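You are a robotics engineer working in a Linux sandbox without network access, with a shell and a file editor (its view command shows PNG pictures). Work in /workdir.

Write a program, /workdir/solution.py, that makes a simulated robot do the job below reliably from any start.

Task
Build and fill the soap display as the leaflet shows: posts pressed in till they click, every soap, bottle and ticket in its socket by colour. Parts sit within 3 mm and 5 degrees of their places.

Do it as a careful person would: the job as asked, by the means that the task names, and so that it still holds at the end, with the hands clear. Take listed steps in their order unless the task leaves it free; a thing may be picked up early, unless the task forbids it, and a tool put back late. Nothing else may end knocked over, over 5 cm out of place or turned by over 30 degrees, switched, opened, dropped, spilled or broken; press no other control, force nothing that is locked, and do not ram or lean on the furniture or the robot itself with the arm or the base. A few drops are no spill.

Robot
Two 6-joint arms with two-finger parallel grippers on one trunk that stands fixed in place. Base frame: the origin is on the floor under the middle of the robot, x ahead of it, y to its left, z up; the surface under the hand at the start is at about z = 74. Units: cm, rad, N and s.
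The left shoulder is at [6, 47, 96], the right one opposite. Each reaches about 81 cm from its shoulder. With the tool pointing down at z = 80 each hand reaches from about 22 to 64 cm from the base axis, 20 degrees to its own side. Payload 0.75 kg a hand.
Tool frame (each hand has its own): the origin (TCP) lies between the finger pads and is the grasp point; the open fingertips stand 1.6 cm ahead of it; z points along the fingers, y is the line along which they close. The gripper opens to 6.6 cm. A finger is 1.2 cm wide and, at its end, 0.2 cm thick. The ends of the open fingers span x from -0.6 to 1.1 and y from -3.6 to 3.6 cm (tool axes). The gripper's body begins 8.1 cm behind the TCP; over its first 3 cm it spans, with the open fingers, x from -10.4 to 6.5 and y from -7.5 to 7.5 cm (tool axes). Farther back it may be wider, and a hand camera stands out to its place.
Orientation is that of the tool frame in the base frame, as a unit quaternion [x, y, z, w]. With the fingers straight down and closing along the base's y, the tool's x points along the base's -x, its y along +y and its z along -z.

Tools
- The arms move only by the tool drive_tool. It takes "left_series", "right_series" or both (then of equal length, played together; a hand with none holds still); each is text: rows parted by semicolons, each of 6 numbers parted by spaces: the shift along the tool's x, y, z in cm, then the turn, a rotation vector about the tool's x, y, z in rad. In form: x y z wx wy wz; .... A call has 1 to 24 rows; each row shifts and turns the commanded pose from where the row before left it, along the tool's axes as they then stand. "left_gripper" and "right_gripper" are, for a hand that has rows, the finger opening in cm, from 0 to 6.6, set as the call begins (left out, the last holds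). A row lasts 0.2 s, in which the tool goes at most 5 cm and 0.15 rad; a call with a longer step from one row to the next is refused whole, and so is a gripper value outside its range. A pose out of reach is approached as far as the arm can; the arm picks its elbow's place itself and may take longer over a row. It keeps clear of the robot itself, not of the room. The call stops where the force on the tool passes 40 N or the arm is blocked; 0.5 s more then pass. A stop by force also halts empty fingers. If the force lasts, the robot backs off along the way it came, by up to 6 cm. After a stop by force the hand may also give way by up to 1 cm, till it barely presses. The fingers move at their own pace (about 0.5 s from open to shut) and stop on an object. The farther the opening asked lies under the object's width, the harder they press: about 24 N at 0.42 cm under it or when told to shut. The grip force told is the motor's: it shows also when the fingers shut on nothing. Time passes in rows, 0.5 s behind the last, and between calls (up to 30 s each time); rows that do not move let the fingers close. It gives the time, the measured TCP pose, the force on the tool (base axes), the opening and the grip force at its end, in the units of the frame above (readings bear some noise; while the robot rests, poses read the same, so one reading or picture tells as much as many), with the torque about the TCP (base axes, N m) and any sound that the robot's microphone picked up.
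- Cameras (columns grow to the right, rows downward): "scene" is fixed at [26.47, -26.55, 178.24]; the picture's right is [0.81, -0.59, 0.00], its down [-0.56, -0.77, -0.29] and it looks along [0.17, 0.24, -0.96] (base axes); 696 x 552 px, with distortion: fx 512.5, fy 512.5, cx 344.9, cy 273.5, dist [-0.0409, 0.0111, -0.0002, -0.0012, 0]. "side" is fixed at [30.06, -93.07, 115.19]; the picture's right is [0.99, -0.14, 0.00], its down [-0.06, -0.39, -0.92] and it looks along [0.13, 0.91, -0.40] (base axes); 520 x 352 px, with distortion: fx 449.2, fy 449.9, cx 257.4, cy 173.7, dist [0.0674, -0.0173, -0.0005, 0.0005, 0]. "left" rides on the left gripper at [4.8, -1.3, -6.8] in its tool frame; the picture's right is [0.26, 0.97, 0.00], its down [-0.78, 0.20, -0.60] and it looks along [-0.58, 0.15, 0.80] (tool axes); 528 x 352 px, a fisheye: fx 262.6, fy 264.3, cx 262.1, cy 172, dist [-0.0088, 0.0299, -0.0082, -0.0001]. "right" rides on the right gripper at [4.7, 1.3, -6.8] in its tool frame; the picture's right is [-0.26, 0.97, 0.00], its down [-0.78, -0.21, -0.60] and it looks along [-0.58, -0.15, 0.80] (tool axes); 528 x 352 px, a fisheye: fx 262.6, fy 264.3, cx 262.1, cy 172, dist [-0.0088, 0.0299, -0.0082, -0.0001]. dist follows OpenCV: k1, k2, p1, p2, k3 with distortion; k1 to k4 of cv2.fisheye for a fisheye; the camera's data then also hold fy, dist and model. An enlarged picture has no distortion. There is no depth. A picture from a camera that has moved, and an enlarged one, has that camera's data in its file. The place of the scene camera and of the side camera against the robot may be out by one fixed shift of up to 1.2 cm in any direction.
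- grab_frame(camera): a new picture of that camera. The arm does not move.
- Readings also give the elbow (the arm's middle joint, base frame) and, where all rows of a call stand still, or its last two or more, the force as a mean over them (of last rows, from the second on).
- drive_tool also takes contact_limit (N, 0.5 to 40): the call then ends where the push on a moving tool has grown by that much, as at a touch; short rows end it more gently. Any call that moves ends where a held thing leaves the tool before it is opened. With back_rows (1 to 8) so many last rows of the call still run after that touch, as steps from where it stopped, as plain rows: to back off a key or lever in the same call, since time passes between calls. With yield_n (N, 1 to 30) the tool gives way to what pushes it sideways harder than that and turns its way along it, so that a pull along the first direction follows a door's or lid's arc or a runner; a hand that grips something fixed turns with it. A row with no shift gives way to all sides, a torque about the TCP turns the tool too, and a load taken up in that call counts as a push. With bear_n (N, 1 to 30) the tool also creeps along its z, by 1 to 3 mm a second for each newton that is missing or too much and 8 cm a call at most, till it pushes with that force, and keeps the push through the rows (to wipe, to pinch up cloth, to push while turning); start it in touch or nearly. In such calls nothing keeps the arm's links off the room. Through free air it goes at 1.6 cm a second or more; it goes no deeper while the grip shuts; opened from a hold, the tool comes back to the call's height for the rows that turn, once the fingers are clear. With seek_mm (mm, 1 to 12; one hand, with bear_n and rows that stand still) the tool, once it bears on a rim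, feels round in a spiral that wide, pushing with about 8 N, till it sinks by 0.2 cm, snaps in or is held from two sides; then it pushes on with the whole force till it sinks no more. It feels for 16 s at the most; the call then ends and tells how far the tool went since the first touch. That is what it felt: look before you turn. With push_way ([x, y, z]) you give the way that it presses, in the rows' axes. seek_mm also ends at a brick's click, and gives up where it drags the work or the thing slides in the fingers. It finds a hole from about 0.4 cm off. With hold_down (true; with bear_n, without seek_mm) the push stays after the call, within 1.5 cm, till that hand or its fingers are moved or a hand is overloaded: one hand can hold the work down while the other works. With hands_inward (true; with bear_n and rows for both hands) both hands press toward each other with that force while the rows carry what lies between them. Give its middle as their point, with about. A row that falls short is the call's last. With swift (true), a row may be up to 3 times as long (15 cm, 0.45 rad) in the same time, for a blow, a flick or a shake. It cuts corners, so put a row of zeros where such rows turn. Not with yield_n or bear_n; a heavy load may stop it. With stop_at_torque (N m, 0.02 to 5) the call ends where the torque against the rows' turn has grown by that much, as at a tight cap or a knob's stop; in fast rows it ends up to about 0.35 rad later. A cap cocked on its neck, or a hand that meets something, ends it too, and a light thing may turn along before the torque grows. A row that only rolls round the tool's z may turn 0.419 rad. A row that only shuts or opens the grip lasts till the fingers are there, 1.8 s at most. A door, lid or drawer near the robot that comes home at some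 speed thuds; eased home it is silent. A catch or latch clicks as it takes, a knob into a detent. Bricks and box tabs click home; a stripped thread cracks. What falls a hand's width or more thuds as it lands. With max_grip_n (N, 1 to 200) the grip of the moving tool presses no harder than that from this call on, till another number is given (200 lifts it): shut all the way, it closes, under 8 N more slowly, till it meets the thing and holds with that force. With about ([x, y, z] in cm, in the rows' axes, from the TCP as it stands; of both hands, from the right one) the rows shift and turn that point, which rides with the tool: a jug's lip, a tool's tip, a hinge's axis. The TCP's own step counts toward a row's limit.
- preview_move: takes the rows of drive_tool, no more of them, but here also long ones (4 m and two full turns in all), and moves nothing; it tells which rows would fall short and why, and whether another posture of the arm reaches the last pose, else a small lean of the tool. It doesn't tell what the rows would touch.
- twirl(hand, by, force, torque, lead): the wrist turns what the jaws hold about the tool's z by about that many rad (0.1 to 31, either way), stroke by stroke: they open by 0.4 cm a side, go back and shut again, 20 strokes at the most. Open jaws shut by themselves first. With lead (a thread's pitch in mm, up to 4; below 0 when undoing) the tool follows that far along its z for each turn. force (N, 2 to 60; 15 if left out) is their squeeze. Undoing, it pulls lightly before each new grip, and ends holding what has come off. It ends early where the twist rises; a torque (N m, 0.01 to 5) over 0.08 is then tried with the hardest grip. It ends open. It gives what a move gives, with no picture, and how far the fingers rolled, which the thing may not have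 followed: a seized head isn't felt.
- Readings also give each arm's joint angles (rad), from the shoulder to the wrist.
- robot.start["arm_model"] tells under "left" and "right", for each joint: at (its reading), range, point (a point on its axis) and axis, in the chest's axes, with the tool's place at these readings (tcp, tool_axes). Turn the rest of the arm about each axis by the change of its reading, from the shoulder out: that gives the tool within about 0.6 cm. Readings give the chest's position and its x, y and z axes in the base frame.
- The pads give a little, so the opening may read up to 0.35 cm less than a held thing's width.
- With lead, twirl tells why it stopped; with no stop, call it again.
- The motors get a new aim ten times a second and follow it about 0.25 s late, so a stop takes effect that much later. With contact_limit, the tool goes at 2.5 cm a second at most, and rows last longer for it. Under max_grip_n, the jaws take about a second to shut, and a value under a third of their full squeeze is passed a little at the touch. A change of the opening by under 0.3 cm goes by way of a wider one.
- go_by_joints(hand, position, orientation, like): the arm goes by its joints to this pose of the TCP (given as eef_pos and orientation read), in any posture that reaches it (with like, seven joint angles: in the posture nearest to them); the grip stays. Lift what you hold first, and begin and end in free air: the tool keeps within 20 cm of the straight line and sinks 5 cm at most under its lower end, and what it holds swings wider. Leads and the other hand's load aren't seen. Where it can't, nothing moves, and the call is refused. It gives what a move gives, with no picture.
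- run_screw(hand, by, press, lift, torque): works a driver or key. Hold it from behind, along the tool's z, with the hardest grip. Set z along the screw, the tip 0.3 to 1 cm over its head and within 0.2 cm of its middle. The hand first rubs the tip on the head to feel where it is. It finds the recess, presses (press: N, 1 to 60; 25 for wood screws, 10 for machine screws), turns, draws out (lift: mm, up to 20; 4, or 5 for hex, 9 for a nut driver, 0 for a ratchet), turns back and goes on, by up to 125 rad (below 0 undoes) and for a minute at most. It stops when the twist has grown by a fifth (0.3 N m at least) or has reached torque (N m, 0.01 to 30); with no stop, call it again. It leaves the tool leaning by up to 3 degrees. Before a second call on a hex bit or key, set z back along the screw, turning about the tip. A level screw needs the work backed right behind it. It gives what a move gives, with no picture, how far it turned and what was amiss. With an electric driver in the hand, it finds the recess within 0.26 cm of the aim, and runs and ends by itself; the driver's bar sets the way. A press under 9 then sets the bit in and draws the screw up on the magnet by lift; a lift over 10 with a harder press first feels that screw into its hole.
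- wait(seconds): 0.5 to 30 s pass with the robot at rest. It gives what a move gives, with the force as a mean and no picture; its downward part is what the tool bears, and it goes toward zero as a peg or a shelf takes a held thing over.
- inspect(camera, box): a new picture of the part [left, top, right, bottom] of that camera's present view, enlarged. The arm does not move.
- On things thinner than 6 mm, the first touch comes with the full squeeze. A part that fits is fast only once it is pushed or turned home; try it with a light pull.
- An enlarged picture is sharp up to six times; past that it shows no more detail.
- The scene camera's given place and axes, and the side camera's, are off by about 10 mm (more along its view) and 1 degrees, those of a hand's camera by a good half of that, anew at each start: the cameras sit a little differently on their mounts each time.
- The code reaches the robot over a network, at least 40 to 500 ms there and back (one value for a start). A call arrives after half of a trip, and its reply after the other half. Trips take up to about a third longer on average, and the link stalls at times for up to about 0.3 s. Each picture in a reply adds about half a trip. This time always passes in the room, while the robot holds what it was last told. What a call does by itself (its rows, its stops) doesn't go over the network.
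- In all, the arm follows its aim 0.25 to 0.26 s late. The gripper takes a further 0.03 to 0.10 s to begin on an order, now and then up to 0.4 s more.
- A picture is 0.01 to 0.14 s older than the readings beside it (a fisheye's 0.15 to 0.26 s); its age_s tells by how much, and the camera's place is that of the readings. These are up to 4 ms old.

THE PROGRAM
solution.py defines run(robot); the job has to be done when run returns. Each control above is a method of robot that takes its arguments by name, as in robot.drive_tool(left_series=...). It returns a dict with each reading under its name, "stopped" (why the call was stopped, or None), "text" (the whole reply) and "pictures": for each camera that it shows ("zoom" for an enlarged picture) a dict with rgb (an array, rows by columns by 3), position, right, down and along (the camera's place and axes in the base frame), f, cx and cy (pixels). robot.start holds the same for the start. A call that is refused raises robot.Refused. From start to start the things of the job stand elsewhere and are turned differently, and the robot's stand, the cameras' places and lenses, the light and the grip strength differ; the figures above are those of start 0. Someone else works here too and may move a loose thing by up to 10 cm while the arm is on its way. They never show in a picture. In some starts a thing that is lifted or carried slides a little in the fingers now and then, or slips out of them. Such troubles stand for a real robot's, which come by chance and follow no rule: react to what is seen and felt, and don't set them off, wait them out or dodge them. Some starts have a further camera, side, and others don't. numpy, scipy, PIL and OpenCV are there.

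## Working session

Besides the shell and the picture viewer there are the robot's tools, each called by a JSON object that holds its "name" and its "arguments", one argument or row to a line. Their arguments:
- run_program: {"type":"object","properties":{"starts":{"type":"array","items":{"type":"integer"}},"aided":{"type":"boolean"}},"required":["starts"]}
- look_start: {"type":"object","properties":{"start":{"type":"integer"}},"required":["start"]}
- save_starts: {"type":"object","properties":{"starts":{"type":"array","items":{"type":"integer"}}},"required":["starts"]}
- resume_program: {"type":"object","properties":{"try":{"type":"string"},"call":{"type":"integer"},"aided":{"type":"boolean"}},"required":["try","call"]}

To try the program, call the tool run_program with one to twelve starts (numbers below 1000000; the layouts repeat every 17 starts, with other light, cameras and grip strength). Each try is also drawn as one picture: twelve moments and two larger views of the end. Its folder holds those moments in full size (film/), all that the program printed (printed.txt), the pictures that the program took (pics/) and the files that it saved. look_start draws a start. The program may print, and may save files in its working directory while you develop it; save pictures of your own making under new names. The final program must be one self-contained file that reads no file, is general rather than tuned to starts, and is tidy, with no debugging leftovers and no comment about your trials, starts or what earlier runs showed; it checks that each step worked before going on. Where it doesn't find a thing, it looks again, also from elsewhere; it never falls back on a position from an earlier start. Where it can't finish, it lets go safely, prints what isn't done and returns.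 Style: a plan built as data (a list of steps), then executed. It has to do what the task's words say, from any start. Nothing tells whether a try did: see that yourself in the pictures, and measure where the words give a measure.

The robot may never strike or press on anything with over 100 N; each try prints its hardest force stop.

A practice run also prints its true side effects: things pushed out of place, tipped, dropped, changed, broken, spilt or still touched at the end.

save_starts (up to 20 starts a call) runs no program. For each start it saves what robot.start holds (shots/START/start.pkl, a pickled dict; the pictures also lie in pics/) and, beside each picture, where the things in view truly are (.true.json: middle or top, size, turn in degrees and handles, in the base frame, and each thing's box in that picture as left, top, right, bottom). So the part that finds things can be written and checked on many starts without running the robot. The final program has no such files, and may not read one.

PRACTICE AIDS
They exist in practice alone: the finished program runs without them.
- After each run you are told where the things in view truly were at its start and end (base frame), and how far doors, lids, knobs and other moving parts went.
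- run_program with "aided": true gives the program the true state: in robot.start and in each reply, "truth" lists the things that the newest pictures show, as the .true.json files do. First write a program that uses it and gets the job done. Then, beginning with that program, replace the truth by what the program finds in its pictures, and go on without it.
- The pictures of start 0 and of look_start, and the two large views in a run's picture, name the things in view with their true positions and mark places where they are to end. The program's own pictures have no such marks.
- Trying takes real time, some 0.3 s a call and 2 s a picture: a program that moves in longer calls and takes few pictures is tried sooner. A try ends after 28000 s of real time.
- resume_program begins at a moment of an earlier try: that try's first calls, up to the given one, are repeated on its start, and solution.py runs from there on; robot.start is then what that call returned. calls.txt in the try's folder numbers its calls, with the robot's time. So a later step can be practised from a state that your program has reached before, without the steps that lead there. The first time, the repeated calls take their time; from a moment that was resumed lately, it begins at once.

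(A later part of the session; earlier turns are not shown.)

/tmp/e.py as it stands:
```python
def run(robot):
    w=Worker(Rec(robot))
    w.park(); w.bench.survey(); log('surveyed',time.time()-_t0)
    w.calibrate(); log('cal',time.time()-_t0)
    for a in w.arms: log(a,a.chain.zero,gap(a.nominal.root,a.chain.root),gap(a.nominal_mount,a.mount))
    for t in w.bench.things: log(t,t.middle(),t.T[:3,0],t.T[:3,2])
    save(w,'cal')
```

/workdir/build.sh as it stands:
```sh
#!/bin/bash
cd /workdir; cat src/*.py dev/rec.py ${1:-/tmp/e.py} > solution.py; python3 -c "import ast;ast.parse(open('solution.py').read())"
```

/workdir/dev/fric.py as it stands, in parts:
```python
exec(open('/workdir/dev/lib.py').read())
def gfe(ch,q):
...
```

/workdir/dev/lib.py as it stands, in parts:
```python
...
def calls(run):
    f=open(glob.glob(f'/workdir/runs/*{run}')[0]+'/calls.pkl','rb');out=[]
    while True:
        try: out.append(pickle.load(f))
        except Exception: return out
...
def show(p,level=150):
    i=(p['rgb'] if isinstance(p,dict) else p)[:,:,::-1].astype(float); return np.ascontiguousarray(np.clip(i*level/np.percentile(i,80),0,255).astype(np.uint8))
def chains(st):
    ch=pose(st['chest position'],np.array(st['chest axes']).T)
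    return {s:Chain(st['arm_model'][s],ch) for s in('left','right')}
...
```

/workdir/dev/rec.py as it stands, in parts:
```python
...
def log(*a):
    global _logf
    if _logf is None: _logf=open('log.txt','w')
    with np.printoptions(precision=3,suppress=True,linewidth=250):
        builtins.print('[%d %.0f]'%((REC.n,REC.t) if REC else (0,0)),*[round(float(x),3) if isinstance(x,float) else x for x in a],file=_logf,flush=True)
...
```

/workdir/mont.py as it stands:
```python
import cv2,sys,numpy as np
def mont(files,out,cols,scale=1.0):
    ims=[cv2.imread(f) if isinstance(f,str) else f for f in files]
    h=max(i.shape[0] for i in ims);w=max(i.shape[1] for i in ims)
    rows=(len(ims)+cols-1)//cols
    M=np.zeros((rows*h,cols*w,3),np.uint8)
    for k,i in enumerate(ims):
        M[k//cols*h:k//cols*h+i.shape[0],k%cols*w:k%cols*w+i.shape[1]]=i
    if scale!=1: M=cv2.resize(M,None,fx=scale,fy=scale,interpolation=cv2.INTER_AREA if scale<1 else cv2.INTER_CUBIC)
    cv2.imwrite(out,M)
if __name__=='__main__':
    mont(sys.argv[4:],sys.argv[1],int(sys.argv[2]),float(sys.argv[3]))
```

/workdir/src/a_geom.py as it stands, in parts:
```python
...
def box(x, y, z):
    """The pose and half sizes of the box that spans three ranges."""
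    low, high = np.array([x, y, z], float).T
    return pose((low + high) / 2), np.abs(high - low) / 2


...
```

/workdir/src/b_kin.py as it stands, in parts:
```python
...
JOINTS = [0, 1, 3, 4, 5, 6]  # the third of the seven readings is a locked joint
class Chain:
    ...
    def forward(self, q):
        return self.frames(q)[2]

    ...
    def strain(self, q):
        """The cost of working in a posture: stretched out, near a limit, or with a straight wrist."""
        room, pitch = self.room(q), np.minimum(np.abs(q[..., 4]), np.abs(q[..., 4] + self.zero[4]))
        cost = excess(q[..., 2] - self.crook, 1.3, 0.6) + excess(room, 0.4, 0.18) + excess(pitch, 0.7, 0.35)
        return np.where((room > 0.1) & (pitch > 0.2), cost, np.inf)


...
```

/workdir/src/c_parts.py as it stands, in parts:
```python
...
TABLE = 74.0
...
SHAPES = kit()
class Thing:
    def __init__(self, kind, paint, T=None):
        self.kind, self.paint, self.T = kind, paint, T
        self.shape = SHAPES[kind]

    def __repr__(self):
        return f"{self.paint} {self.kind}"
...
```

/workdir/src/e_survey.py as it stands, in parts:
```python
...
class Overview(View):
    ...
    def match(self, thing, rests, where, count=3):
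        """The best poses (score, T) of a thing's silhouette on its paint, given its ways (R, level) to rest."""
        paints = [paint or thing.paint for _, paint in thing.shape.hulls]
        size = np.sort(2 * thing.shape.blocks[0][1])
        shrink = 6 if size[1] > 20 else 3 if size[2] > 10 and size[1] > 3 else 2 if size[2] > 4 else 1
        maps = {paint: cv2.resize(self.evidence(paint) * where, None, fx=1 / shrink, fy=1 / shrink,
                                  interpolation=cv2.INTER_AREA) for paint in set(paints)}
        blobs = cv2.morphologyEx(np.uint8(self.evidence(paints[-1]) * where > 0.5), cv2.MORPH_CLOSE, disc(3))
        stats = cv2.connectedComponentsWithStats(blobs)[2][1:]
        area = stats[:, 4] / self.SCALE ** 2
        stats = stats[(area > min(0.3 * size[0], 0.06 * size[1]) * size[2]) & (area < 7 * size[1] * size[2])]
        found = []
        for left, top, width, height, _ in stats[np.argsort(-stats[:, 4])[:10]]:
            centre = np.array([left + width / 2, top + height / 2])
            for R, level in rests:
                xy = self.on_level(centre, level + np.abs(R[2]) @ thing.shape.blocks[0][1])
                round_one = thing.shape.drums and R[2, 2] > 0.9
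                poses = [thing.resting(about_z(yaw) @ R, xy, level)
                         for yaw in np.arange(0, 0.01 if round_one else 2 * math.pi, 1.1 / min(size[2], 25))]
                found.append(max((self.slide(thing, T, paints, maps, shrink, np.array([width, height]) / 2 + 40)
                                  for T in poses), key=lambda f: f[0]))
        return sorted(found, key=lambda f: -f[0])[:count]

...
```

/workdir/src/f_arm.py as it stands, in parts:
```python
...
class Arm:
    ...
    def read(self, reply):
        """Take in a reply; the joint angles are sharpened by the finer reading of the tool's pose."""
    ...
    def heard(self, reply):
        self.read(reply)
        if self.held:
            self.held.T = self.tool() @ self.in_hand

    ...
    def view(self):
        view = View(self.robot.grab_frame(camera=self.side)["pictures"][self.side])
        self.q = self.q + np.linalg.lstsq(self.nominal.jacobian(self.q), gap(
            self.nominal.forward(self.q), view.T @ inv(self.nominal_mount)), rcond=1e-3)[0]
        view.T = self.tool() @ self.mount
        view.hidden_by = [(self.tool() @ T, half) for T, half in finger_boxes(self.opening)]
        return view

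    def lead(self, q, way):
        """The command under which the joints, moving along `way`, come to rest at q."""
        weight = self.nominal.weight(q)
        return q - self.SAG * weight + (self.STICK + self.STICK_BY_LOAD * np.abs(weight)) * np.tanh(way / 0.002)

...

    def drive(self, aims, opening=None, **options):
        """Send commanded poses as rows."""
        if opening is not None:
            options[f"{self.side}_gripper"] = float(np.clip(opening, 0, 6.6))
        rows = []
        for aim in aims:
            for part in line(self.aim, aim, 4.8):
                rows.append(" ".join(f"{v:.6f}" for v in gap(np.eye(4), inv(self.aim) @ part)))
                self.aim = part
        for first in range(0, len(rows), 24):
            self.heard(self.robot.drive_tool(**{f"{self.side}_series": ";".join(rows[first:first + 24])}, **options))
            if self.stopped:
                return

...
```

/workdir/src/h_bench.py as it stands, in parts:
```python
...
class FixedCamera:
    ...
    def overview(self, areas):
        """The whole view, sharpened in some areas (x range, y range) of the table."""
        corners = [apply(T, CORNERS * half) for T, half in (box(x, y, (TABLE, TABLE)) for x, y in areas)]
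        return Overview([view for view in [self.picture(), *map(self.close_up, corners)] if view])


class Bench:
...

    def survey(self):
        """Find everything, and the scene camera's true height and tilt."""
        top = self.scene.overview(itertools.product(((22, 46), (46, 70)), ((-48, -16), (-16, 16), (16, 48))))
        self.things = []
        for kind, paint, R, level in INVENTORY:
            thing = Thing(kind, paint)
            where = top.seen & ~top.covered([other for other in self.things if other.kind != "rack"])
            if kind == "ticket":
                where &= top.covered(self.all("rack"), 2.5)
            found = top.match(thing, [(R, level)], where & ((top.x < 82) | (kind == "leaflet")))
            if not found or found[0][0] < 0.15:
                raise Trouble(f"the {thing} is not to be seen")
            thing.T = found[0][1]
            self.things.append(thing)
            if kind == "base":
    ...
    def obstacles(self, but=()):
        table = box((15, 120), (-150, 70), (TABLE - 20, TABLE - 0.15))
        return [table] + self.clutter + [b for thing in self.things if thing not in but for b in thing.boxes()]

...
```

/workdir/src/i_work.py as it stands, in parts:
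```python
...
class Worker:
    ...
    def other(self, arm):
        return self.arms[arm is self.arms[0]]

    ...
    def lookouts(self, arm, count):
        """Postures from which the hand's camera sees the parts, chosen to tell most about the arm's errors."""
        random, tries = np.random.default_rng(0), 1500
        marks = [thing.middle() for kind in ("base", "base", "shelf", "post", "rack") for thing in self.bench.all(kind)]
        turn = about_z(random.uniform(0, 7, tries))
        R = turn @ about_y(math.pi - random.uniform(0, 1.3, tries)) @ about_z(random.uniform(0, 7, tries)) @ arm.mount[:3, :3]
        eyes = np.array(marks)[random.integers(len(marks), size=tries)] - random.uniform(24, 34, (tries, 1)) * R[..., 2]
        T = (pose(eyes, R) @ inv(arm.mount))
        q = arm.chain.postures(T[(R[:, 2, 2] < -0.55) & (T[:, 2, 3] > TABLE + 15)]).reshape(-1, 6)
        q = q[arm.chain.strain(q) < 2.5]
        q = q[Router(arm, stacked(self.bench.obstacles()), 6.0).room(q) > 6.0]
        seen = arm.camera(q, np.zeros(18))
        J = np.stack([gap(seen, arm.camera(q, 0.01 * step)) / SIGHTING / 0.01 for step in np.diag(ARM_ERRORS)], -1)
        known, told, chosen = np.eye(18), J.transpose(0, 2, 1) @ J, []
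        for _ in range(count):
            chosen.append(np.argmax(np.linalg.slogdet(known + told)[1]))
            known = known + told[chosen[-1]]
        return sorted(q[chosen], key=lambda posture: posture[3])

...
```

{"name": "run_program", "arguments": {
  "starts": [0,7,9,11],
  "aided": true
}}

```text
start 0: the program crashed; ended at 94 s after 71 calls; force stops 0; side effects: none; picture: runs/010_start0/film.png
truly, at the start (base frame, cm): display base middle [50.8, -6.7, 75.1], turned -87.0 degrees; shelf support middle [35.2, -40.3, 74.6], turned 117.0 degrees; shelf support middle [45.7, -45.1, 74.6], turned 84.0 degrees; bottle shelf middle [33.6, -6.9, 74.9], turned 97.0 degrees; header board middle [58.0, -38.0, 77.9], turned -90.0 degrees; pink soap box middle [43.2, 24.6, 77.3], turned -72.0 degrees; pink price ticket middle [36.7, 12.5, 76.1], turned -90.0 degrees; yellow soap box middle [33.3, 23.4, 77.3], turned 20.0 degrees; yellow price ticket middle [48.1, 12.5, 76.1], turned -90.0 degrees; green soap box middle [56.2, 20.0, 77.3], turned 130.0 degrees; green price ticket middle [40.5, 12.5, 76.1], turned -90.0 degrees; blue soap box middle [63.4, 5.3, 77.3], turned -116.0 degrees; blue price ticket middle [32.9, 12.5, 76.1], turned -90.0 degrees; purple soap box middle [49.8, 25.5, 77.3], turned 37.0 degrees; purple price ticket middle [44.3, 12.5, 76.1], turned -90.0 degrees; orange hand wash bottle middle [62.4, 27.2, 78.6], turned 4.0 degrees
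truly, at the end (base frame, cm): display base middle [50.8, -6.7, 75.1], turned -87.0 degrees; shelf support middle [35.2, -40.3, 74.6], turned 117.0 degrees; shelf support middle [45.7, -45.1, 74.6], turned 84.0 degrees; bottle shelf middle [33.6, -6.9, 74.9], turned 97.0 degrees; header board middle [58.0, -38.0, 77.9], turned -90.0 degrees; pink soap box middle [43.2, 24.6, 77.3], turned -72.0 degrees; pink price ticket middle [36.7, 12.5, 76.1], turned -90.0 degrees; yellow soap box middle [33.3, 23.4, 77.3], turned 20.0 degrees; yellow price ticket middle [48.1, 12.5, 76.1], turned -90.0 degrees; green soap box middle [56.2, 20.0, 77.3], turned 130.0 degrees; green price ticket middle [40.5, 12.5, 76.1], turned -90.0 degrees; blue soap box middle [63.4, 5.3, 77.3], turned -116.0 degrees; blue price ticket middle [32.9, 12.5, 76.1], turned -90.0 degrees; purple soap box middle [49.8, 25.5, 77.3], turned 37.0 degrees; purple price ticket middle [44.3, 12.5, 76.1], turned -90.0 degrees; orange hand wash bottle middle [62.4, 27.2, 78.6], turned 4.0 degrees
Traceback (most recent call last):
  File "solution.py", line 1288, in run
    w.calibrate(); log('cal',time.time()-_t0)
    ~~~~~~~~~~~^^
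  File "solution.py", line 1197, in calibrate
    self.travel(arm, q, 5.0)
    ~~~~~~~~~~~^^^^^^^^^^^^^
  File "solution.py", line 1150, in travel
    arm.swing(stop)
    ~~~~~~~~~^^^^^^
  File "solution.py", line 815, in swing
    self.heard(self.robot.go_by_joints(
               ~~~~~~~~~~~~~~~~~~~~~~~^
  File "solution.py", line 1246, in call
    r=fn(**k); self.n+=1; self.t=r.get('time',self.t); self._save(name,k,r); self.truth=r.get('truth',self.truth)
Refused: it found no way there; nothing moved

start 7: the program crashed; ended at 7 s after 10 calls; force stops 0; side effects: none; picture: runs/010_start7/film.png
truly, at the start (base frame, cm): display base middle [46.6, 9.0, 75.1], turned -95.0 degrees; shelf support middle [32.9, -31.5, 74.6], turned 112.0 degrees; shelf support middle [42.6, -30.2, 74.6], turned 98.0 degrees; bottle shelf middle [28.0, 3.9, 74.9], turned -91.0 degrees; header board middle [58.0, -23.0, 77.9], turned -90.0 degrees; pink soap box middle [52.8, 42.1, 77.3], turned -20.0 degrees; pink price ticket middle [36.7, 27.5, 76.1], turned -90.0 degrees; yellow soap box middle [28.9, 47.8, 77.3], turned -19.0 degrees; yellow price ticket middle [48.1, 27.5, 76.1], turned -90.0 degrees; green soap box middle [33.0, 35.3, 77.3], turned 153.0 degrees; green price ticket middle [40.5, 27.5, 76.1], turned -90.0 degrees; blue soap box middle [65.7, 19.6, 77.3], turned -139.0 degrees; blue price ticket middle [32.9, 27.5, 76.1], turned -90.0 degrees; purple soap box middle [30.0, 21.9, 77.3], turned -60.0 degrees; purple price ticket middle [44.3, 27.5, 76.1], turned -90.0 degrees; orange hand wash bottle middle [44.2, 47.5, 78.6], turned 0.0 degrees
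truly, at the end (base frame, cm): display base middle [46.6, 9.0, 75.1], turned -95.0 degrees; shelf support middle [32.9, -31.5, 74.6], turned 112.0 degrees; shelf support middle [42.6, -30.2, 74.6], turned 98.0 degrees; bottle shelf middle [28.0, 3.9, 74.9], turned -91.0 degrees; header board middle [58.0, -23.0, 77.9], turned -90.0 degrees; pink soap box middle [52.8, 42.1, 77.3], turned -20.0 degrees; pink price ticket middle [36.7, 27.5, 76.1], turned -90.0 degrees; yellow soap box middle [28.9, 47.8, 77.3], turned -19.0 degrees; yellow price ticket middle [48.1, 27.5, 76.1], turned -90.0 degrees; green soap box middle [33.0, 35.3, 77.3], turned 153.0 degrees; green price ticket middle [40.5, 27.5, 76.1], turned -90.0 degrees; blue soap box middle [65.7, 19.6, 77.3], turned -139.0 degrees; blue price ticket middle [32.9, 27.5, 76.1], turned -90.0 degrees; purple soap box middle [30.0, 21.9, 77.3], turned -60.0 degrees; purple price ticket middle [44.3, 27.5, 76.1], turned -90.0 degrees; orange hand wash bottle middle [44.2, 47.5, 78.6], turned 0.0 degrees
Traceback (most recent call last):
  File "solution.py", line 1287, in run
    w.park(); w.bench.survey(); log('surveyed',time.time()-_t0)
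              ~~~~~~~~~~~~~~^^
  File "solution.py", line 1085, in survey
    raise Trouble(f"the {thing} is not to be seen")
<run_path>.Trouble: the white bottle is not to be seen

start 9: the program crashed; ended at 113 s after 72 calls; force stops 0; side effects: none; picture: runs/010_start9/film.png
truly, at the start (base frame, cm): display base middle [49.8, 3.4, 75.1], turned 98.0 degrees; shelf support middle [34.9, -37.8, 74.6], turned 76.0 degrees; shelf support middle [50.4, -34.8, 74.6], turned 117.0 degrees; bottle shelf middle [31.8, -0.5, 74.9], turned 77.0 degrees; header board middle [58.0, -28.0, 77.9], turned -90.0 degrees; pink soap box middle [56.5, 28.2, 77.3], turned 82.0 degrees; pink price ticket middle [36.7, 22.5, 76.1], turned -90.0 degrees; yellow soap box middle [29.7, 43.5, 77.3], turned -19.0 degrees; yellow price ticket middle [48.1, 22.5, 76.1], turned -90.0 degrees; green soap box middle [41.2, 31.9, 77.3], turned -130.0 degrees; green price ticket middle [40.5, 22.5, 76.1], turned -90.0 degrees; blue soap box middle [30.4, 29.2, 77.3], turned 166.0 degrees; blue price ticket middle [32.9, 22.5, 76.1], turned -90.0 degrees; purple soap box middle [49.8, 30.2, 77.3], turned -51.0 degrees; purple price ticket middle [44.3, 22.5, 76.1], turned -90.0 degrees; orange hand wash bottle middle [44.6, 39.7, 78.6], turned -80.0 degrees
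truly, at the end (base frame, cm): display base middle [49.8, 3.4, 75.1], turned 98.0 degrees; shelf support middle [34.9, -37.8, 74.6], turned 76.0 degrees; shelf support middle [50.4, -34.8, 74.6], turned 117.0 degrees; bottle shelf middle [31.8, -0.5, 74.9], turned 77.0 degrees; header board middle [58.0, -28.0, 77.9], turned -90.0 degrees; pink soap box middle [56.5, 28.2, 77.3], turned 82.0 degrees; pink price ticket middle [36.7, 22.5, 76.1], turned -90.0 degrees; yellow soap box middle [29.7, 43.5, 77.3], turned -19.0 degrees; yellow price ticket middle [48.1, 22.5, 76.1], turned -90.0 degrees; green soap box middle [41.2, 31.9, 77.3], turned -130.0 degrees; green price ticket middle [40.5, 22.5, 76.1], turned -90.0 degrees; blue soap box middle [30.4, 29.2, 77.3], turned 166.0 degrees; blue price ticket middle [32.9, 22.5, 76.1], turned -90.0 degrees; purple soap box middle [49.8, 30.2, 77.3], turned -51.0 degrees; purple price ticket middle [44.3, 22.5, 76.1], turned -90.0 degrees; orange hand wash bottle middle [44.6, 39.7, 78.6], turned -80.0 degrees
Traceback (most recent call last):
  File "solution.py", line 1288, in run
    w.calibrate(); log('cal',time.time()-_t0)
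    ~~~~~~~~~~~^^
  File "solution.py", line 1197, in calibrate
    self.travel(arm, q, 5.0)
    ~~~~~~~~~~~^^^^^^^^^^^^^
  File "solution.py", line 1150, in travel
    arm.swing(stop)
    ~~~~~~~~~^^^^^^
  File "solution.py", line 815, in swing
    self.heard(self.robot.go_by_joints(
               ~~~~~~~~~~~~~~~~~~~~~~~^
  File "solution.py", line 1246, in call
    r=fn(**k); self.n+=1; self.t=r.get('time',self.t); self._save(name,k,r); self.truth=r.get('truth',self.truth)
Refused: it found no way there; nothing moved

start 11: the program crashed; ended at 112 s after 73 calls; force stops 0; side effects: none; picture: runs/010_start11/film.png
truly, at the start (base frame, cm): display base middle [58.8, -3.7, 75.1], turned -90.0 degrees; shelf support middle [38.8, -40.2, 74.6], turned 90.0 degrees; shelf support middle [55.7, -39.9, 74.6], turned 56.0 degrees; bottle shelf middle [43.4, -2.9, 74.9], turned -80.0 degrees; header board middle [63.0, -33.0, 77.9], turned -90.0 degrees; pink soap box middle [33.8, 3.2, 77.3], turned -87.0 degrees; pink price ticket middle [41.7, 17.5, 76.1], turned -90.0 degrees; yellow soap box middle [54.9, 24.4, 77.3], turned 130.0 degrees; yellow price ticket middle [53.1, 17.5, 76.1], turned -90.0 degrees; green soap box middle [69.4, 17.1, 77.3], turned -91.0 degrees; green price ticket middle [45.5, 17.5, 76.1], turned -90.0 degrees; blue soap box middle [40.3, 28.5, 77.3], turned -126.0 degrees; blue price ticket middle [37.9, 17.5, 76.1], turned -90.0 degrees; purple soap box middle [47.9, 31.2, 77.3], turned -167.0 degrees; purple price ticket middle [49.3, 17.5, 76.1], turned -90.0 degrees; orange hand wash bottle middle [56.0, 31.2, 78.6], turned -116.0 degrees
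truly, at the end (base frame, cm): display base middle [58.8, -3.7, 75.1], turned -90.0 degrees; shelf support middle [38.8, -40.2, 74.6], turned 90.0 degrees; shelf support middle [55.7, -39.9, 74.6], turned 56.0 degrees; bottle shelf middle [43.4, -2.9, 74.9], turned -80.0 degrees; header board middle [63.0, -33.0, 77.9], turned -90.0 degrees; pink soap box middle [33.8, 3.2, 77.3], turned -87.0 degrees; pink price ticket middle [41.7, 17.5, 76.1], turned -90.0 degrees; yellow soap box middle [54.9, 24.4, 77.3], turned 130.0 degrees; yellow price ticket middle [53.1, 17.5, 76.1], turned -90.0 degrees; green soap box middle [69.4, 17.1, 77.3], turned -91.0 degrees; green price ticket middle [45.5, 17.5, 76.1], turned -90.0 degrees; blue soap box middle [40.3, 28.5, 77.3], turned -126.0 degrees; blue price ticket middle [37.9, 17.5, 76.1], turned -90.0 degrees; purple soap box middle [47.9, 31.2, 77.3], turned -167.0 degrees; purple price ticket middle [49.3, 17.5, 76.1], turned -90.0 degrees; orange hand wash bottle middle [56.0, 31.2, 78.6], turned -116.0 degrees
Traceback (most recent call last):
  File "solution.py", line 1288, in run
    w.calibrate(); log('cal',time.time()-_t0)
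    ~~~~~~~~~~~^^
  File "solution.py", line 1197, in calibrate
    self.travel(arm, q, 5.0)
    ~~~~~~~~~~~^^^^^^^^^^^^^
  File "solution.py", line 1150, in travel
    arm.swing(stop)
    ~~~~~~~~~^^^^^^
  File "solution.py", line 815, in swing
    self.heard(self.robot.go_by_joints(
               ~~~~~~~~~~~~~~~~~~~~~~~^
  File "solution.py", line 1246, in call
    r=fn(**k); self.n+=1; self.t=r.get('time',self.t); self._save(name,k,r); self.truth=r.get('truth',self.truth)
Refused: it found no way there; nothing moved
```

```bash
cd /workdir && cat > /tmp/a.py <<'E'
exec(open('/workdir/dev/lib.py').read())
for n in [0,9,11]:
    C=calls(f'010_start{n}');t=0
    for nm,k,r in C:
        if nm=='go_by_joints':
            if n==0 or C.index((nm,k,r)) if False else n==0: print(k['hand'][0],np.array(k['like'])[JOINTS],round(r['time']-t,1),np.round(k['position']))
            last=(k,r)
        t=r.get('time',t)
    print(n,sum(c[0]=='grab_frame' for c in C),np.array(last[0]['like'])[JOINTS],last[1]['text'][:200].replace('\n','|'))
E
python3 /tmp/a.py
```

```text
l [-0.034 -0.005  1.25   0.46   1.688  1.25 ] 2.0 [ 44.  39. 118.]
l [-0.903 -0.02   1.497 -0.003  1.496 -0.004] 1.7 [ 30.  77. 109.]
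r [-0.903 -0.02   1.488 -0.002  1.501 -0.004] 2.6 [ 30. -77. 110.]
l [-0.473 -0.191  1.654 -0.651  1.539  0.281] 13.3 [ 29.  73. 114.]
l [ 0.114 -0.119  1.723 -1.502 -0.251  1.901] 2.7 [ 57.  36. 125.]
l [ 0.282  0.087  1.986 -2.938 -0.982  1.44 ] 2.4 [40. 34. 91.]
l [ 0.334  0.449  1.567 -2.565 -1.559  2.949] 2.1 [39. 24. 92.]
l [ 0.315  0.642  1.066 -2.528 -1.341 -0.695] 3.6 [55. 19. 96.]
l [ 1.43   0.604  1.265 -1.911  0.29  -2.481] 2.7 [ 21. -21. 105.]
l [ 1.728  0.862  1.124 -1.284  1.355 -2.286] 2.0 [ 16. -11.  92.]
l [ 1.607  1.031  0.73  -0.847  1.994 -0.256] 2.4 [18. -1. 90.]
l [ 1.25  -0.116  2.31  -0.672  1.091  0.16 ] 2.7 [25. 26. 92.]
l [ 0.792  0.918  0.647  0.13   1.662 -1.725] 2.8 [43.  6. 90.]
l [0.48  0.437 1.814 1.531 0.912 1.539] 3.4 [44. 10. 94.]
l [ 1.558  0.311  1.992  1.599 -0.511  0.496] 2.5 [16. -3. 91.]
l [ 0.211 -0.079  1.594  1.065  0.897  1.055] 2.5 [ 48.  24. 121.]
l [-0.903 -0.005  1.488 -0.003  1.501 -0.004] 2.0 [ 30.  78. 109.]
r [-0.169 -0.123  1.734 -1.457 -0.287  1.476] 3.1 [ 58. -50. 125.]
r [-0.131  0.092  2.018 -2.861 -1.036  0.789] 2.4 [ 41. -47.  91.]
r [-0.308 -0.143  2.363 -2.417 -0.721 -0.058] 1.6 [ 39. -48.  91.]
r [ 1.061  0.141  1.997 -2.308 -0.197 -2.174] 2.6 [28. -1. 96.]
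r [ 1.481  0.609  1.611 -1.887  0.636 -1.993] 1.7 [23. 13. 92.]
r [ 0.975  0.829  0.647 -0.243  1.59  -2.423] 2.8 [42. -2. 95.]
r [ 0.904  0.682  1.053 -0.038  2.067  0.795] 3.2 [ 32. -15.  95.]
r [ 0.046  0.608  1.303  0.527  2.032 -0.046] 1.9 [ 42. -36.  96.]
r [-0.419  0.091  2.34   1.182  1.407  0.439] 2.1 [ 36. -40.  95.]
r [ 1.117  0.048  1.972  1.45  -0.637  2.066] 3.4 [ 38.  -8. 107.]
0 17 [ 1.117  0.048  1.972  1.45  -0.637  2.066] time: 94.2|left_eef_pos: [29.97, 77.47, 108.32]|left_orientation: [-0.435, 0.898, 0.032, 0.061]|left_ft_force: [-1.1, -1.9, -0.8]|left_torque: [0.04, 0.0, 0.01]|left_gripper_width: 6.59|left_grip_forc
9 17 [ 1.178  0.139  1.835  1.487 -0.691  2.065] time: 112.7|left_eef_pos: [29.95, 77.38, 108.26]|left_orientation: [-0.434, 0.898, 0.03, 0.063]|left_ft_force: [-0.5, -1.4, -0.3]|left_torque: [-0.01, -0.03, 0.06]|left_gripper_width: 6.6|left_grip_fo
11 16 [ 1.088  0.198  2.13   1.124 -1.174  1.26 ] time: 112.2|left_eef_pos: [29.75, 77.27, 108.34]|left_orientation: [-0.437, 0.897, 0.033, 0.063]|left_ft_force: [2.0, 2.3, -0.3]|left_torque: [0.01, -0.03, -0.02]|left_gripper_width: 6.59|left_grip_fo
```

```bash
cd /workdir && cat >> dev/lib.py <<'E'
class Replay:
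    """replays recorded calls in order (skipping those of other names)"""
    class Refused(Exception): pass
    def __init__(s,run):
        s.C=calls(run);s.i=0;s.start=s.dec(s.C[0][2])
    def dec(s,r):
        r=dict(r)
        if r.get('pictures'): r['pictures']={c:dict(p,rgb=cv2.imdecode(p['rgb'],1)) for c,p in r['pictures'].items()}
        return r
    def __getattr__(s,name):
        def call(**k):
            s.i+=1
            while s.C[s.i][0]!=name: s.i+=1
            return s.dec(s.C[s.i][2])
        return call
E
cat > /tmp/a.py <<'E'
exec(open('/workdir/dev/lib.py').read())
r=Replay('010_start7');b=Bench(r)
top=b.scene.overview(itertools.product(((22, 46), (46, 70)), ((-48, -16), (-16, 16), (16, 48))))
cv2.imwrite('v/a.png',cv2.resize(show(top.rgb),None,fx=.8,fy=.8,interpolation=cv2.INTER_AREA))
E
python3 /tmp/a.py
```

```text
(no output)
```

View /workdir/v/a.png

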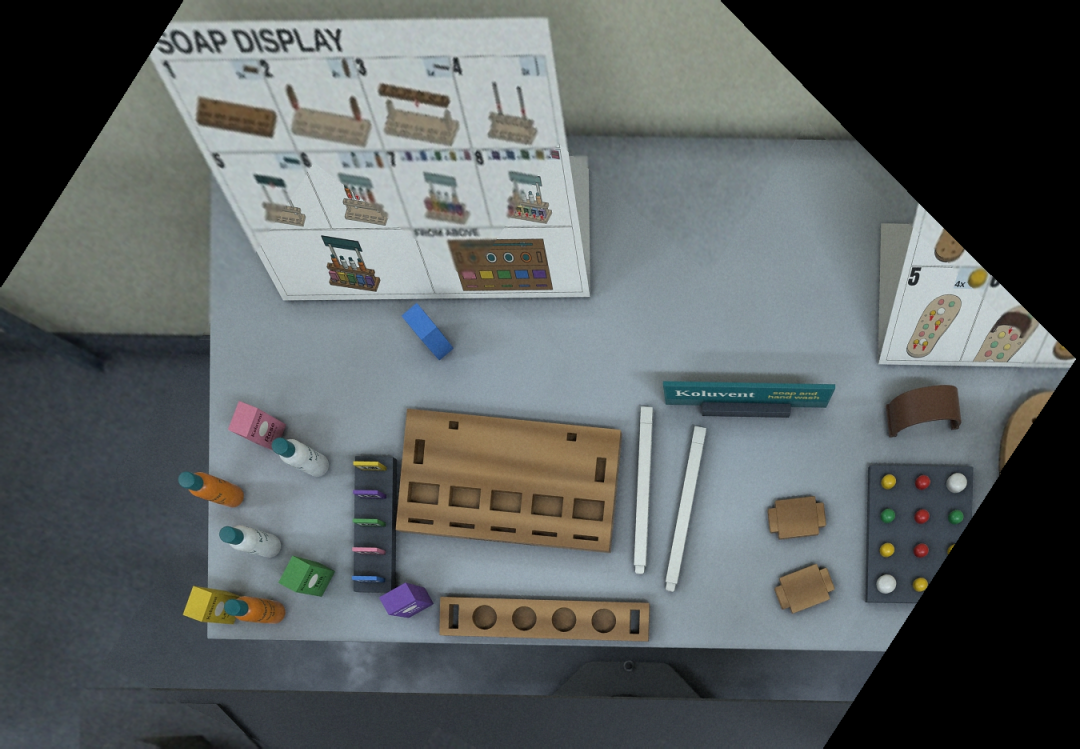

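```bash
cd /workdir && cat > dev/ed.py <<'E'
def ed(f,*pairs):
    import glob
    p=glob.glob(f'/workdir/src/{f}*')[0] if '/' not in f else f
    s=open(p).read()
    for a,b in zip(pairs[::2],pairs[1::2]):
        if isinstance(a,tuple):
            i=s.index(a[0]);j=s.index(a[1],i) if a[1] else len(s);s=s[:i]+b+s[j:]
        else:
            assert s.count(a)==1,(s.count(a),a)
            s=s.replace(a,b)
    open(p,'w').write(s)
E
python3 - <<'E'
exec(open('/workdir/dev/ed.py').read())
ed('c_','''        self.shape = SHAPES[kind]
''','''        self.shape = SHAPES[kind]
        self.paints = [own or paint for _, own in self.shape.hulls]
''')
ed('e_','''        paints = [paint or thing.paint for _, paint in thing.shape.hulls]
''','''        paints = thing.paints
''')
ed('h_','''[other for other in self.things if other.kind != "rack"]''','''self.lookalikes(thing)''',
'''    def survey(self):''','''    def lookalikes(self, thing):
        return [other for other in self.things
                if other is not thing and (other.kind == "leaflet" or set(other.paints) & set(thing.paints))]

    def survey(self):''',
'''        return [table] + self.clutter''','''        trunk = box((-15, 13), (-30, 30), (TABLE - 20, TABLE + 22))
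        return [table, trunk] + self.clutter''')
ed('i_','''(T[:, 2, 3] > TABLE + 15)])''','''(T[:, 2, 3] > TABLE + 15) & (T[:, 0, 3] > 27)])''',
'''        q = q[arm.chain.strain(q) < 2.5]''','''        q = q[(arm.chain.strain(q) < 2.5) & (q[:, 0] < 1.3)]''')
ed('f_',('''        self.heard(self.robot.go_by_joints(''','''    def drive('''),'''        try:
            self.heard(self.robot.go_by_joints(
                hand=self.side, position=aim[:3, 3].tolist(), like=np.insert(command, 2, 0).tolist(),
                orientation=Rotation.from_matrix(aim[:3, :3]).as_quat().tolist()))
            self.aim = aim
        except self.robot.Refused:
            log("refused swing", self.q, q)
            steps = np.linspace(self.lead(self.q, q - self.q), command, 2 + int(np.abs(q - self.q).max() / 0.07))
            self.drive(self.nominal.forward(steps[1:]))

''')
E
./build.sh
```

```text
(no output)
```

{"name": "run_program", "arguments": {
  "starts": [0,7,16],
  "aided": true
}}

```text
start 0: the program ran to its end; ended at 107 s after 76 calls; force stops 0; side effects: none; picture: runs/011_start0/film.png
truly, at the start (base frame, cm): display base middle [50.8, -6.7, 75.1], turned -87.0 degrees; shelf support middle [35.2, -40.3, 74.6], turned 117.0 degrees; shelf support middle [45.7, -45.1, 74.6], turned 84.0 degrees; bottle shelf middle [33.6, -6.9, 74.9], turned 97.0 degrees; header board middle [58.0, -38.0, 77.9], turned -90.0 degrees; pink soap box middle [43.2, 24.6, 77.3], turned -72.0 degrees; pink price ticket middle [36.7, 12.5, 76.1], turned -90.0 degrees; yellow soap box middle [33.3, 23.4, 77.3], turned 20.0 degrees; yellow price ticket middle [48.1, 12.5, 76.1], turned -90.0 degrees; green soap box middle [56.2, 20.0, 77.3], turned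 130.0 degrees; green price ticket middle [40.5, 12.5, 76.1], turned -90.0 degrees; blue soap box middle [63.4, 5.3, 77.3], turned -116.0 degrees; blue price ticket middle [32.9, 12.5, 76.1], turned -90.0 degrees; purple soap box middle [49.8, 25.5, 77.3], turned 37.0 degrees; purple price ticket middle [44.3, 12.5, 76.1], turned -90.0 degrees; orange hand wash bottle middle [62.4, 27.2, 78.6], turned 4.0 degrees
truly, at the end (base frame, cm): display base middle [50.8, -6.7, 75.1], turned -87.0 degrees; shelf support middle [35.2, -40.3, 74.6], turned 117.0 degrees; shelf support middle [45.7, -45.1, 74.6], turned 84.0 degrees; bottle shelf middle [33.6, -6.9, 74.9], turned 97.0 degrees; header board middle [58.0, -38.0, 77.9], turned -90.0 degrees; pink soap box middle [43.2, 24.6, 77.3], turned -72.0 degrees; pink price ticket middle [36.7, 12.5, 76.1], turned -90.0 degrees; yellow soap box middle [33.3, 23.4, 77.3], turned 20.0 degrees; yellow price ticket middle [48.1, 12.5, 76.1], turned -90.0 degrees; green soap box middle [56.2, 20.0, 77.3], turned 130.0 degrees; green price ticket middle [40.5, 12.5, 76.1], turned -90.0 degrees; blue soap box middle [63.4, 5.3, 77.3], turned -116.0 degrees; blue price ticket middle [32.9, 12.5, 76.1], turned -90.0 degrees; purple soap box middle [49.8, 25.5, 77.3], turned 37.0 degrees; purple price ticket middle [44.3, 12.5, 76.1], turned -90.0 degrees; orange hand wash bottle middle [62.4, 27.2, 78.6], turned 4.0 degrees

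start 7: the program ran to its end; ended at 108 s after 78 calls; force stops 0; side effects: none; picture: runs/011_start7/film.png
truly, at the start (base frame, cm): display base middle [46.6, 9.0, 75.1], turned -95.0 degrees; shelf support middle [32.9, -31.5, 74.6], turned 112.0 degrees; shelf support middle [42.6, -30.2, 74.6], turned 98.0 degrees; bottle shelf middle [28.0, 3.9, 74.9], turned -91.0 degrees; header board middle [58.0, -23.0, 77.9], turned -90.0 degrees; pink soap box middle [52.8, 42.1, 77.3], turned -20.0 degrees; pink price ticket middle [36.7, 27.5, 76.1], turned -90.0 degrees; yellow soap box middle [28.9, 47.8, 77.3], turned -19.0 degrees; yellow price ticket middle [48.1, 27.5, 76.1], turned -90.0 degrees; green soap box middle [33.0, 35.3, 77.3], turned 153.0 degrees; green price ticket middle [40.5, 27.5, 76.1], turned -90.0 degrees; blue soap box middle [65.7, 19.6, 77.3], turned -139.0 degrees; blue price ticket middle [32.9, 27.5, 76.1], turned -90.0 degrees; purple soap box middle [30.0, 21.9, 77.3], turned -60.0 degrees; purple price ticket middle [44.3, 27.5, 76.1], turned -90.0 degrees; orange hand wash bottle middle [44.2, 47.5, 78.6], turned 0.0 degrees
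truly, at the end (base frame, cm): display base middle [46.6, 9.0, 75.1], turned -95.0 degrees; shelf support middle [32.9, -31.5, 74.6], turned 112.0 degrees; shelf support middle [42.6, -30.2, 74.6], turned 98.0 degrees; bottle shelf middle [28.0, 3.9, 74.9], turned -91.0 degrees; header board middle [58.0, -23.0, 77.9], turned -90.0 degrees; pink soap box middle [52.8, 42.1, 77.3], turned -20.0 degrees; pink price ticket middle [36.7, 27.5, 76.1], turned -90.0 degrees; yellow soap box middle [28.9, 47.8, 77.3], turned -19.0 degrees; yellow price ticket middle [48.1, 27.5, 76.1], turned -90.0 degrees; green soap box middle [33.0, 35.3, 77.3], turned 153.0 degrees; green price ticket middle [40.5, 27.5, 76.1], turned -90.0 degrees; blue soap box middle [65.7, 19.6, 77.3], turned -139.0 degrees; blue price ticket middle [32.9, 27.5, 76.1], turned -90.0 degrees; purple soap box middle [30.0, 21.9, 77.3], turned -60.0 degrees; purple price ticket middle [44.3, 27.5, 76.1], turned -90.0 degrees; orange hand wash bottle middle [44.2, 47.5, 78.6], turned 0.0 degrees

start 16: the program ran to its end; ended at 152 s after 81 calls; force stops 0; side effects: none; picture: runs/011_start16/film.png
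truly, at the start (base frame, cm): display base middle [44.3, -9.3, 75.1], turned -93.0 degrees; shelf support middle [30.6, -43.2, 74.6], turned 94.0 degrees; shelf support middle [43.3, -44.4, 74.6], turned 116.0 degrees; bottle shelf middle [28.8, -5.3, 74.9], turned -84.0 degrees; header board middle [53.0, -38.0, 77.9], turned -90.0 degrees; pink soap box middle [37.1, 30.9, 77.3], turned 40.0 degrees; pink price ticket middle [31.7, 12.5, 76.1], turned -90.0 degrees; yellow soap box middle [49.9, 9.4, 77.3], turned 178.0 degrees; yellow price ticket middle [43.1, 12.5, 76.1], turned -90.0 degrees; green soap box middle [54.6, 16.7, 77.3], turned 87.0 degrees; green price ticket middle [35.5, 12.5, 76.1], turned -90.0 degrees; blue soap box middle [55.5, 31.7, 77.3], turned -15.0 degrees; blue price ticket middle [27.9, 12.5, 76.1], turned -90.0 degrees; purple soap box middle [37.3, 21.7, 77.3], turned 1.0 degrees; purple price ticket middle [39.3, 12.5, 76.1], turned -90.0 degrees; orange hand wash bottle middle [46.4, 24.6, 78.6], turned 80.0 degrees
truly, at the end (base frame, cm): display base middle [44.3, -9.3, 75.1], turned -93.0 degrees; shelf support middle [30.6, -43.2, 74.6], turned 94.0 degrees; shelf support middle [43.3, -44.4, 74.6], turned 116.0 degrees; bottle shelf middle [28.8, -5.3, 74.9], turned -84.0 degrees; header board middle [53.0, -38.0, 77.9], turned -90.0 degrees; pink soap box middle [37.1, 30.9, 77.3], turned 40.0 degrees; pink price ticket middle [31.7, 12.5, 76.1], turned -90.0 degrees; yellow soap box middle [49.9, 9.4, 77.3], turned 178.0 degrees; yellow price ticket middle [43.1, 12.5, 76.1], turned -90.0 degrees; green soap box middle [54.6, 16.7, 77.3], turned 87.0 degrees; green price ticket middle [35.5, 12.5, 76.1], turned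 -90.0 degrees; blue soap box middle [55.5, 31.7, 77.3], turned -15.0 degrees; blue price ticket middle [27.9, 12.5, 76.1], turned -90.0 degrees; purple soap box middle [37.3, 21.7, 77.3], turned 1.0 degrees; purple price ticket middle [39.3, 12.5, 76.1], turned -90.0 degrees; orange hand wash bottle middle [46.4, 24.6, 78.6], turned 80.0 degrees
```

```bash
cd /workdir && for n in 0 7 16; do grep -E "reg" runs/011_start$n/log.txt | awk '{printf "%s ",$6} END{print ""}'; grep -E "bundle|surveyed|cal |ends" runs/011_start$n/log.txt; done; grep -E "arm \[" runs/011_start7/log.txt | cut -d']' -f3- ; tail -25 runs/011_start0/log.txt | cut -d']' -f2
```

```text
0.73 0.542 0.869 0.75 0.694 0.462 0.714 0.798 0.842 0.737 0.728 0.743 0.794 0.591 0.764 0.779 0.737 0.727 0.73 0.541 0.865 0.748 0.694 0.458 0.714 0.798 0.842 0.74 0.726 0.742 0.793 0.587 0.77 0.782 0.741 0.73 
[10 6] ends wood base [0.32, 0.83] [-0.004 -0.019  1.   ]
[11 6] ends wood support [0.62, 0.8] [-0.444  0.896  0.001]
[12 6] ends wood support [0.59, 0.6] [ 0.12   0.993 -0.002]
[13 6] ends white post [0.81, 0.95] [ 0.99  -0.139 -0.001]
[14 6] ends white post [0.83, 0.97] [ 0.997  0.073 -0.002]
[14 6] surveyed 37.817
[76 104] bundle [0.73, 0.56, 0.87, 0.76, 0.7, 0.74, 0.79, 0.84, 0.76, 0.76, 0.76, 0.79, 0.58, 0.79, 0.8, 0.76, 0.74, 0.85, 0.68] [-0.077  2.018  0.579 -0.019  0.    -0.003]
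[76 104] cal 163.012
0.782 0.859 0.901 0.769 0.824 0.849 0.732 0.776 0.79 0.745 0.803 0.734 0.782 0.825 0.854 0.777 0.738 0.759 0.784 0.859 0.902 0.773 0.824 0.847 0.73 0.771 0.791 0.745 0.802 0.736 0.782 0.824 0.846 0.777 0.737 0.758 
[10 6] ends wood base [0.79, 0.38] [-0.024 -0.003  1.   ]
[11 6] ends wood support [0.67, 0.8] [-0.113  0.994 -0.001]
[12 6] ends wood support [0.43, 0.49] [ 0.361 -0.933 -0.001]
[13 6] ends white post [0.82, 0.9] [ 0.999 -0.045  0.001]
[14 6] ends white post [0.89, 0.84] [ 0.983 -0.185  0.001]
[14 6] surveyed 40.9
[78 104] bundle [0.78, 0.86, 0.9, 0.79, 0.82, 0.86, 0.74, 0.78, 0.79, 0.75, 0.81, 0.74, 0.78, 0.82, 0.85, 0.78, 0.74, 0.76, 0.84, 0.86] [ 0.81   0.337  0.411 -0.004  0.008 -0.   ]
[78 104] cal 168.558
0.829 0.797 0.793 0.733 0.696 0.733 0.837 0.837 0.822 0.762 0.83 0.689 0.753 0.829 0.779 0.825 0.735 0.771 0.83 0.795 0.794 0.738 0.726 0.73 0.836 0.836 0.821 0.762 0.832 0.688 0.751 0.828 0.78 0.824 0.75 0.773 
[10 7] ends wood base [0.88, 0.37] [ 0.004 -0.004  1.   ]
[11 7] ends wood support [0.69, 0.8] [ 0.437 -0.899 -0.002]
[12 7] ends wood support [0.72, 0.8] [-0.084  0.996 -0.   ]
[13 7] ends white post [0.94, 0.82] [ 1.    -0.004  0.   ]
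[14 7] ends white post [0.91, 0.81] [1.    0.007 0.001]
[14 7] surveyed 43.827
[81 148] bundle [0.85, 0.79, 0.8, 0.73, 0.66, 0.66, 0.85, 0.84, 0.83, 0.76, 0.84, 0.69, 0.75, 0.83, 0.78, 0.83, 0.74, 0.77, 0.83] [-0.097  0.889  0.251 -0.008 -0.002  0.002]
[81 148] cal 198.233
 [0.007 0.011 0.015 0.001 0.001 0.001]
 [-0.028 -0.05  -0.023  0.    -0.001  0.   ]
 [ 0.01  -0.045 -0.016  0.001  0.001  0.   ]
 [-0.     0.027  0.    -0.001 -0.     0.   ]
 [-0.002 -0.002  0.058  0.001  0.001 -0.001]
 [ 0.012 -0.036  0.022 -0.001 -0.001  0.001]
 [-0.007  0.038 -0.014 -0.003 -0.    -0.001]
 [ 0.001  0.016 -0.039 -0.    -0.     0.   ]
 [ 0.009  0.04  -0.002  0.001  0.001 -0.001]
 [-0.037 -0.007  0.076 -0.002 -0.001  0.001]
 [-0.045 -0.027  0.015 -0.     0.001 -0.   ]
 [-0.059  0.02   0.002 -0.    -0.001 -0.001]
 [-0.005  0.046 -0.014  0.    -0.    -0.002]
 [ 0.038  0.012 -0.064  0.001  0.002  0.004]
 [-0.006 -0.001  0.072 -0.001 -0.     0.003]
 [ 0.055 -0.04  -0.079  0.002  0.002  0.002]
 [ 0.06  -0.009  0.008  0.002  0.    -0.001]
 [-0.002  0.008 -0.016 -0.    -0.002 -0.002]
 [ 1.086  0.586  0.076  0.001  0.005 -0.013] [ 0.756 -0.772 -1.135 -0.006  0.006  0.001]
 [-1.341  0.796 -0.039 -0.003 -0.001 -0.001] [-0.623  0.664 -0.067  0.013  0.004 -0.001]
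 white leaflet [77.114 13.987 88.464
 wood base [50.538 -3.453 75.091
 wood shelf [33.279 -3.514 74.91 
 teal header [ 57.556 -35.007  77.886
 wood support [ 34.544 -37.088  74.555
 wood support [ 45.126 -42.033  74.567
 pink soap [43.251 27.985 77.315
 yellow soap [33.298 26.909 77.328
 green soap [56.237 23.239 77.287
 blue soap [63.371  8.397 77.307
 purple soap [49.883 28.78  77.294
 orange bottle [62.626 30.529 77.299
 orange bottle [30.722 34.837 77.299
 white bottle [56.704 31.442 77.299
 white bottle [48.715 35.194 77.299
 white post [ 41.227 -22.138  74.689
 white post [ 38.245 -28.477  74.668
 dark rack [40.525 15.896 74.701
 pink ticket [36.631 15.881 76.099
 yellow ticket [48.093 15.773 76.099
 green ticket [40.459 15.827 76.099
 blue ticket [32.79  15.928 76.099
 purple ticket [44.279 15.787 76.099
 dark stand [ 57.43  -34.98   74.991
 saved cal
```

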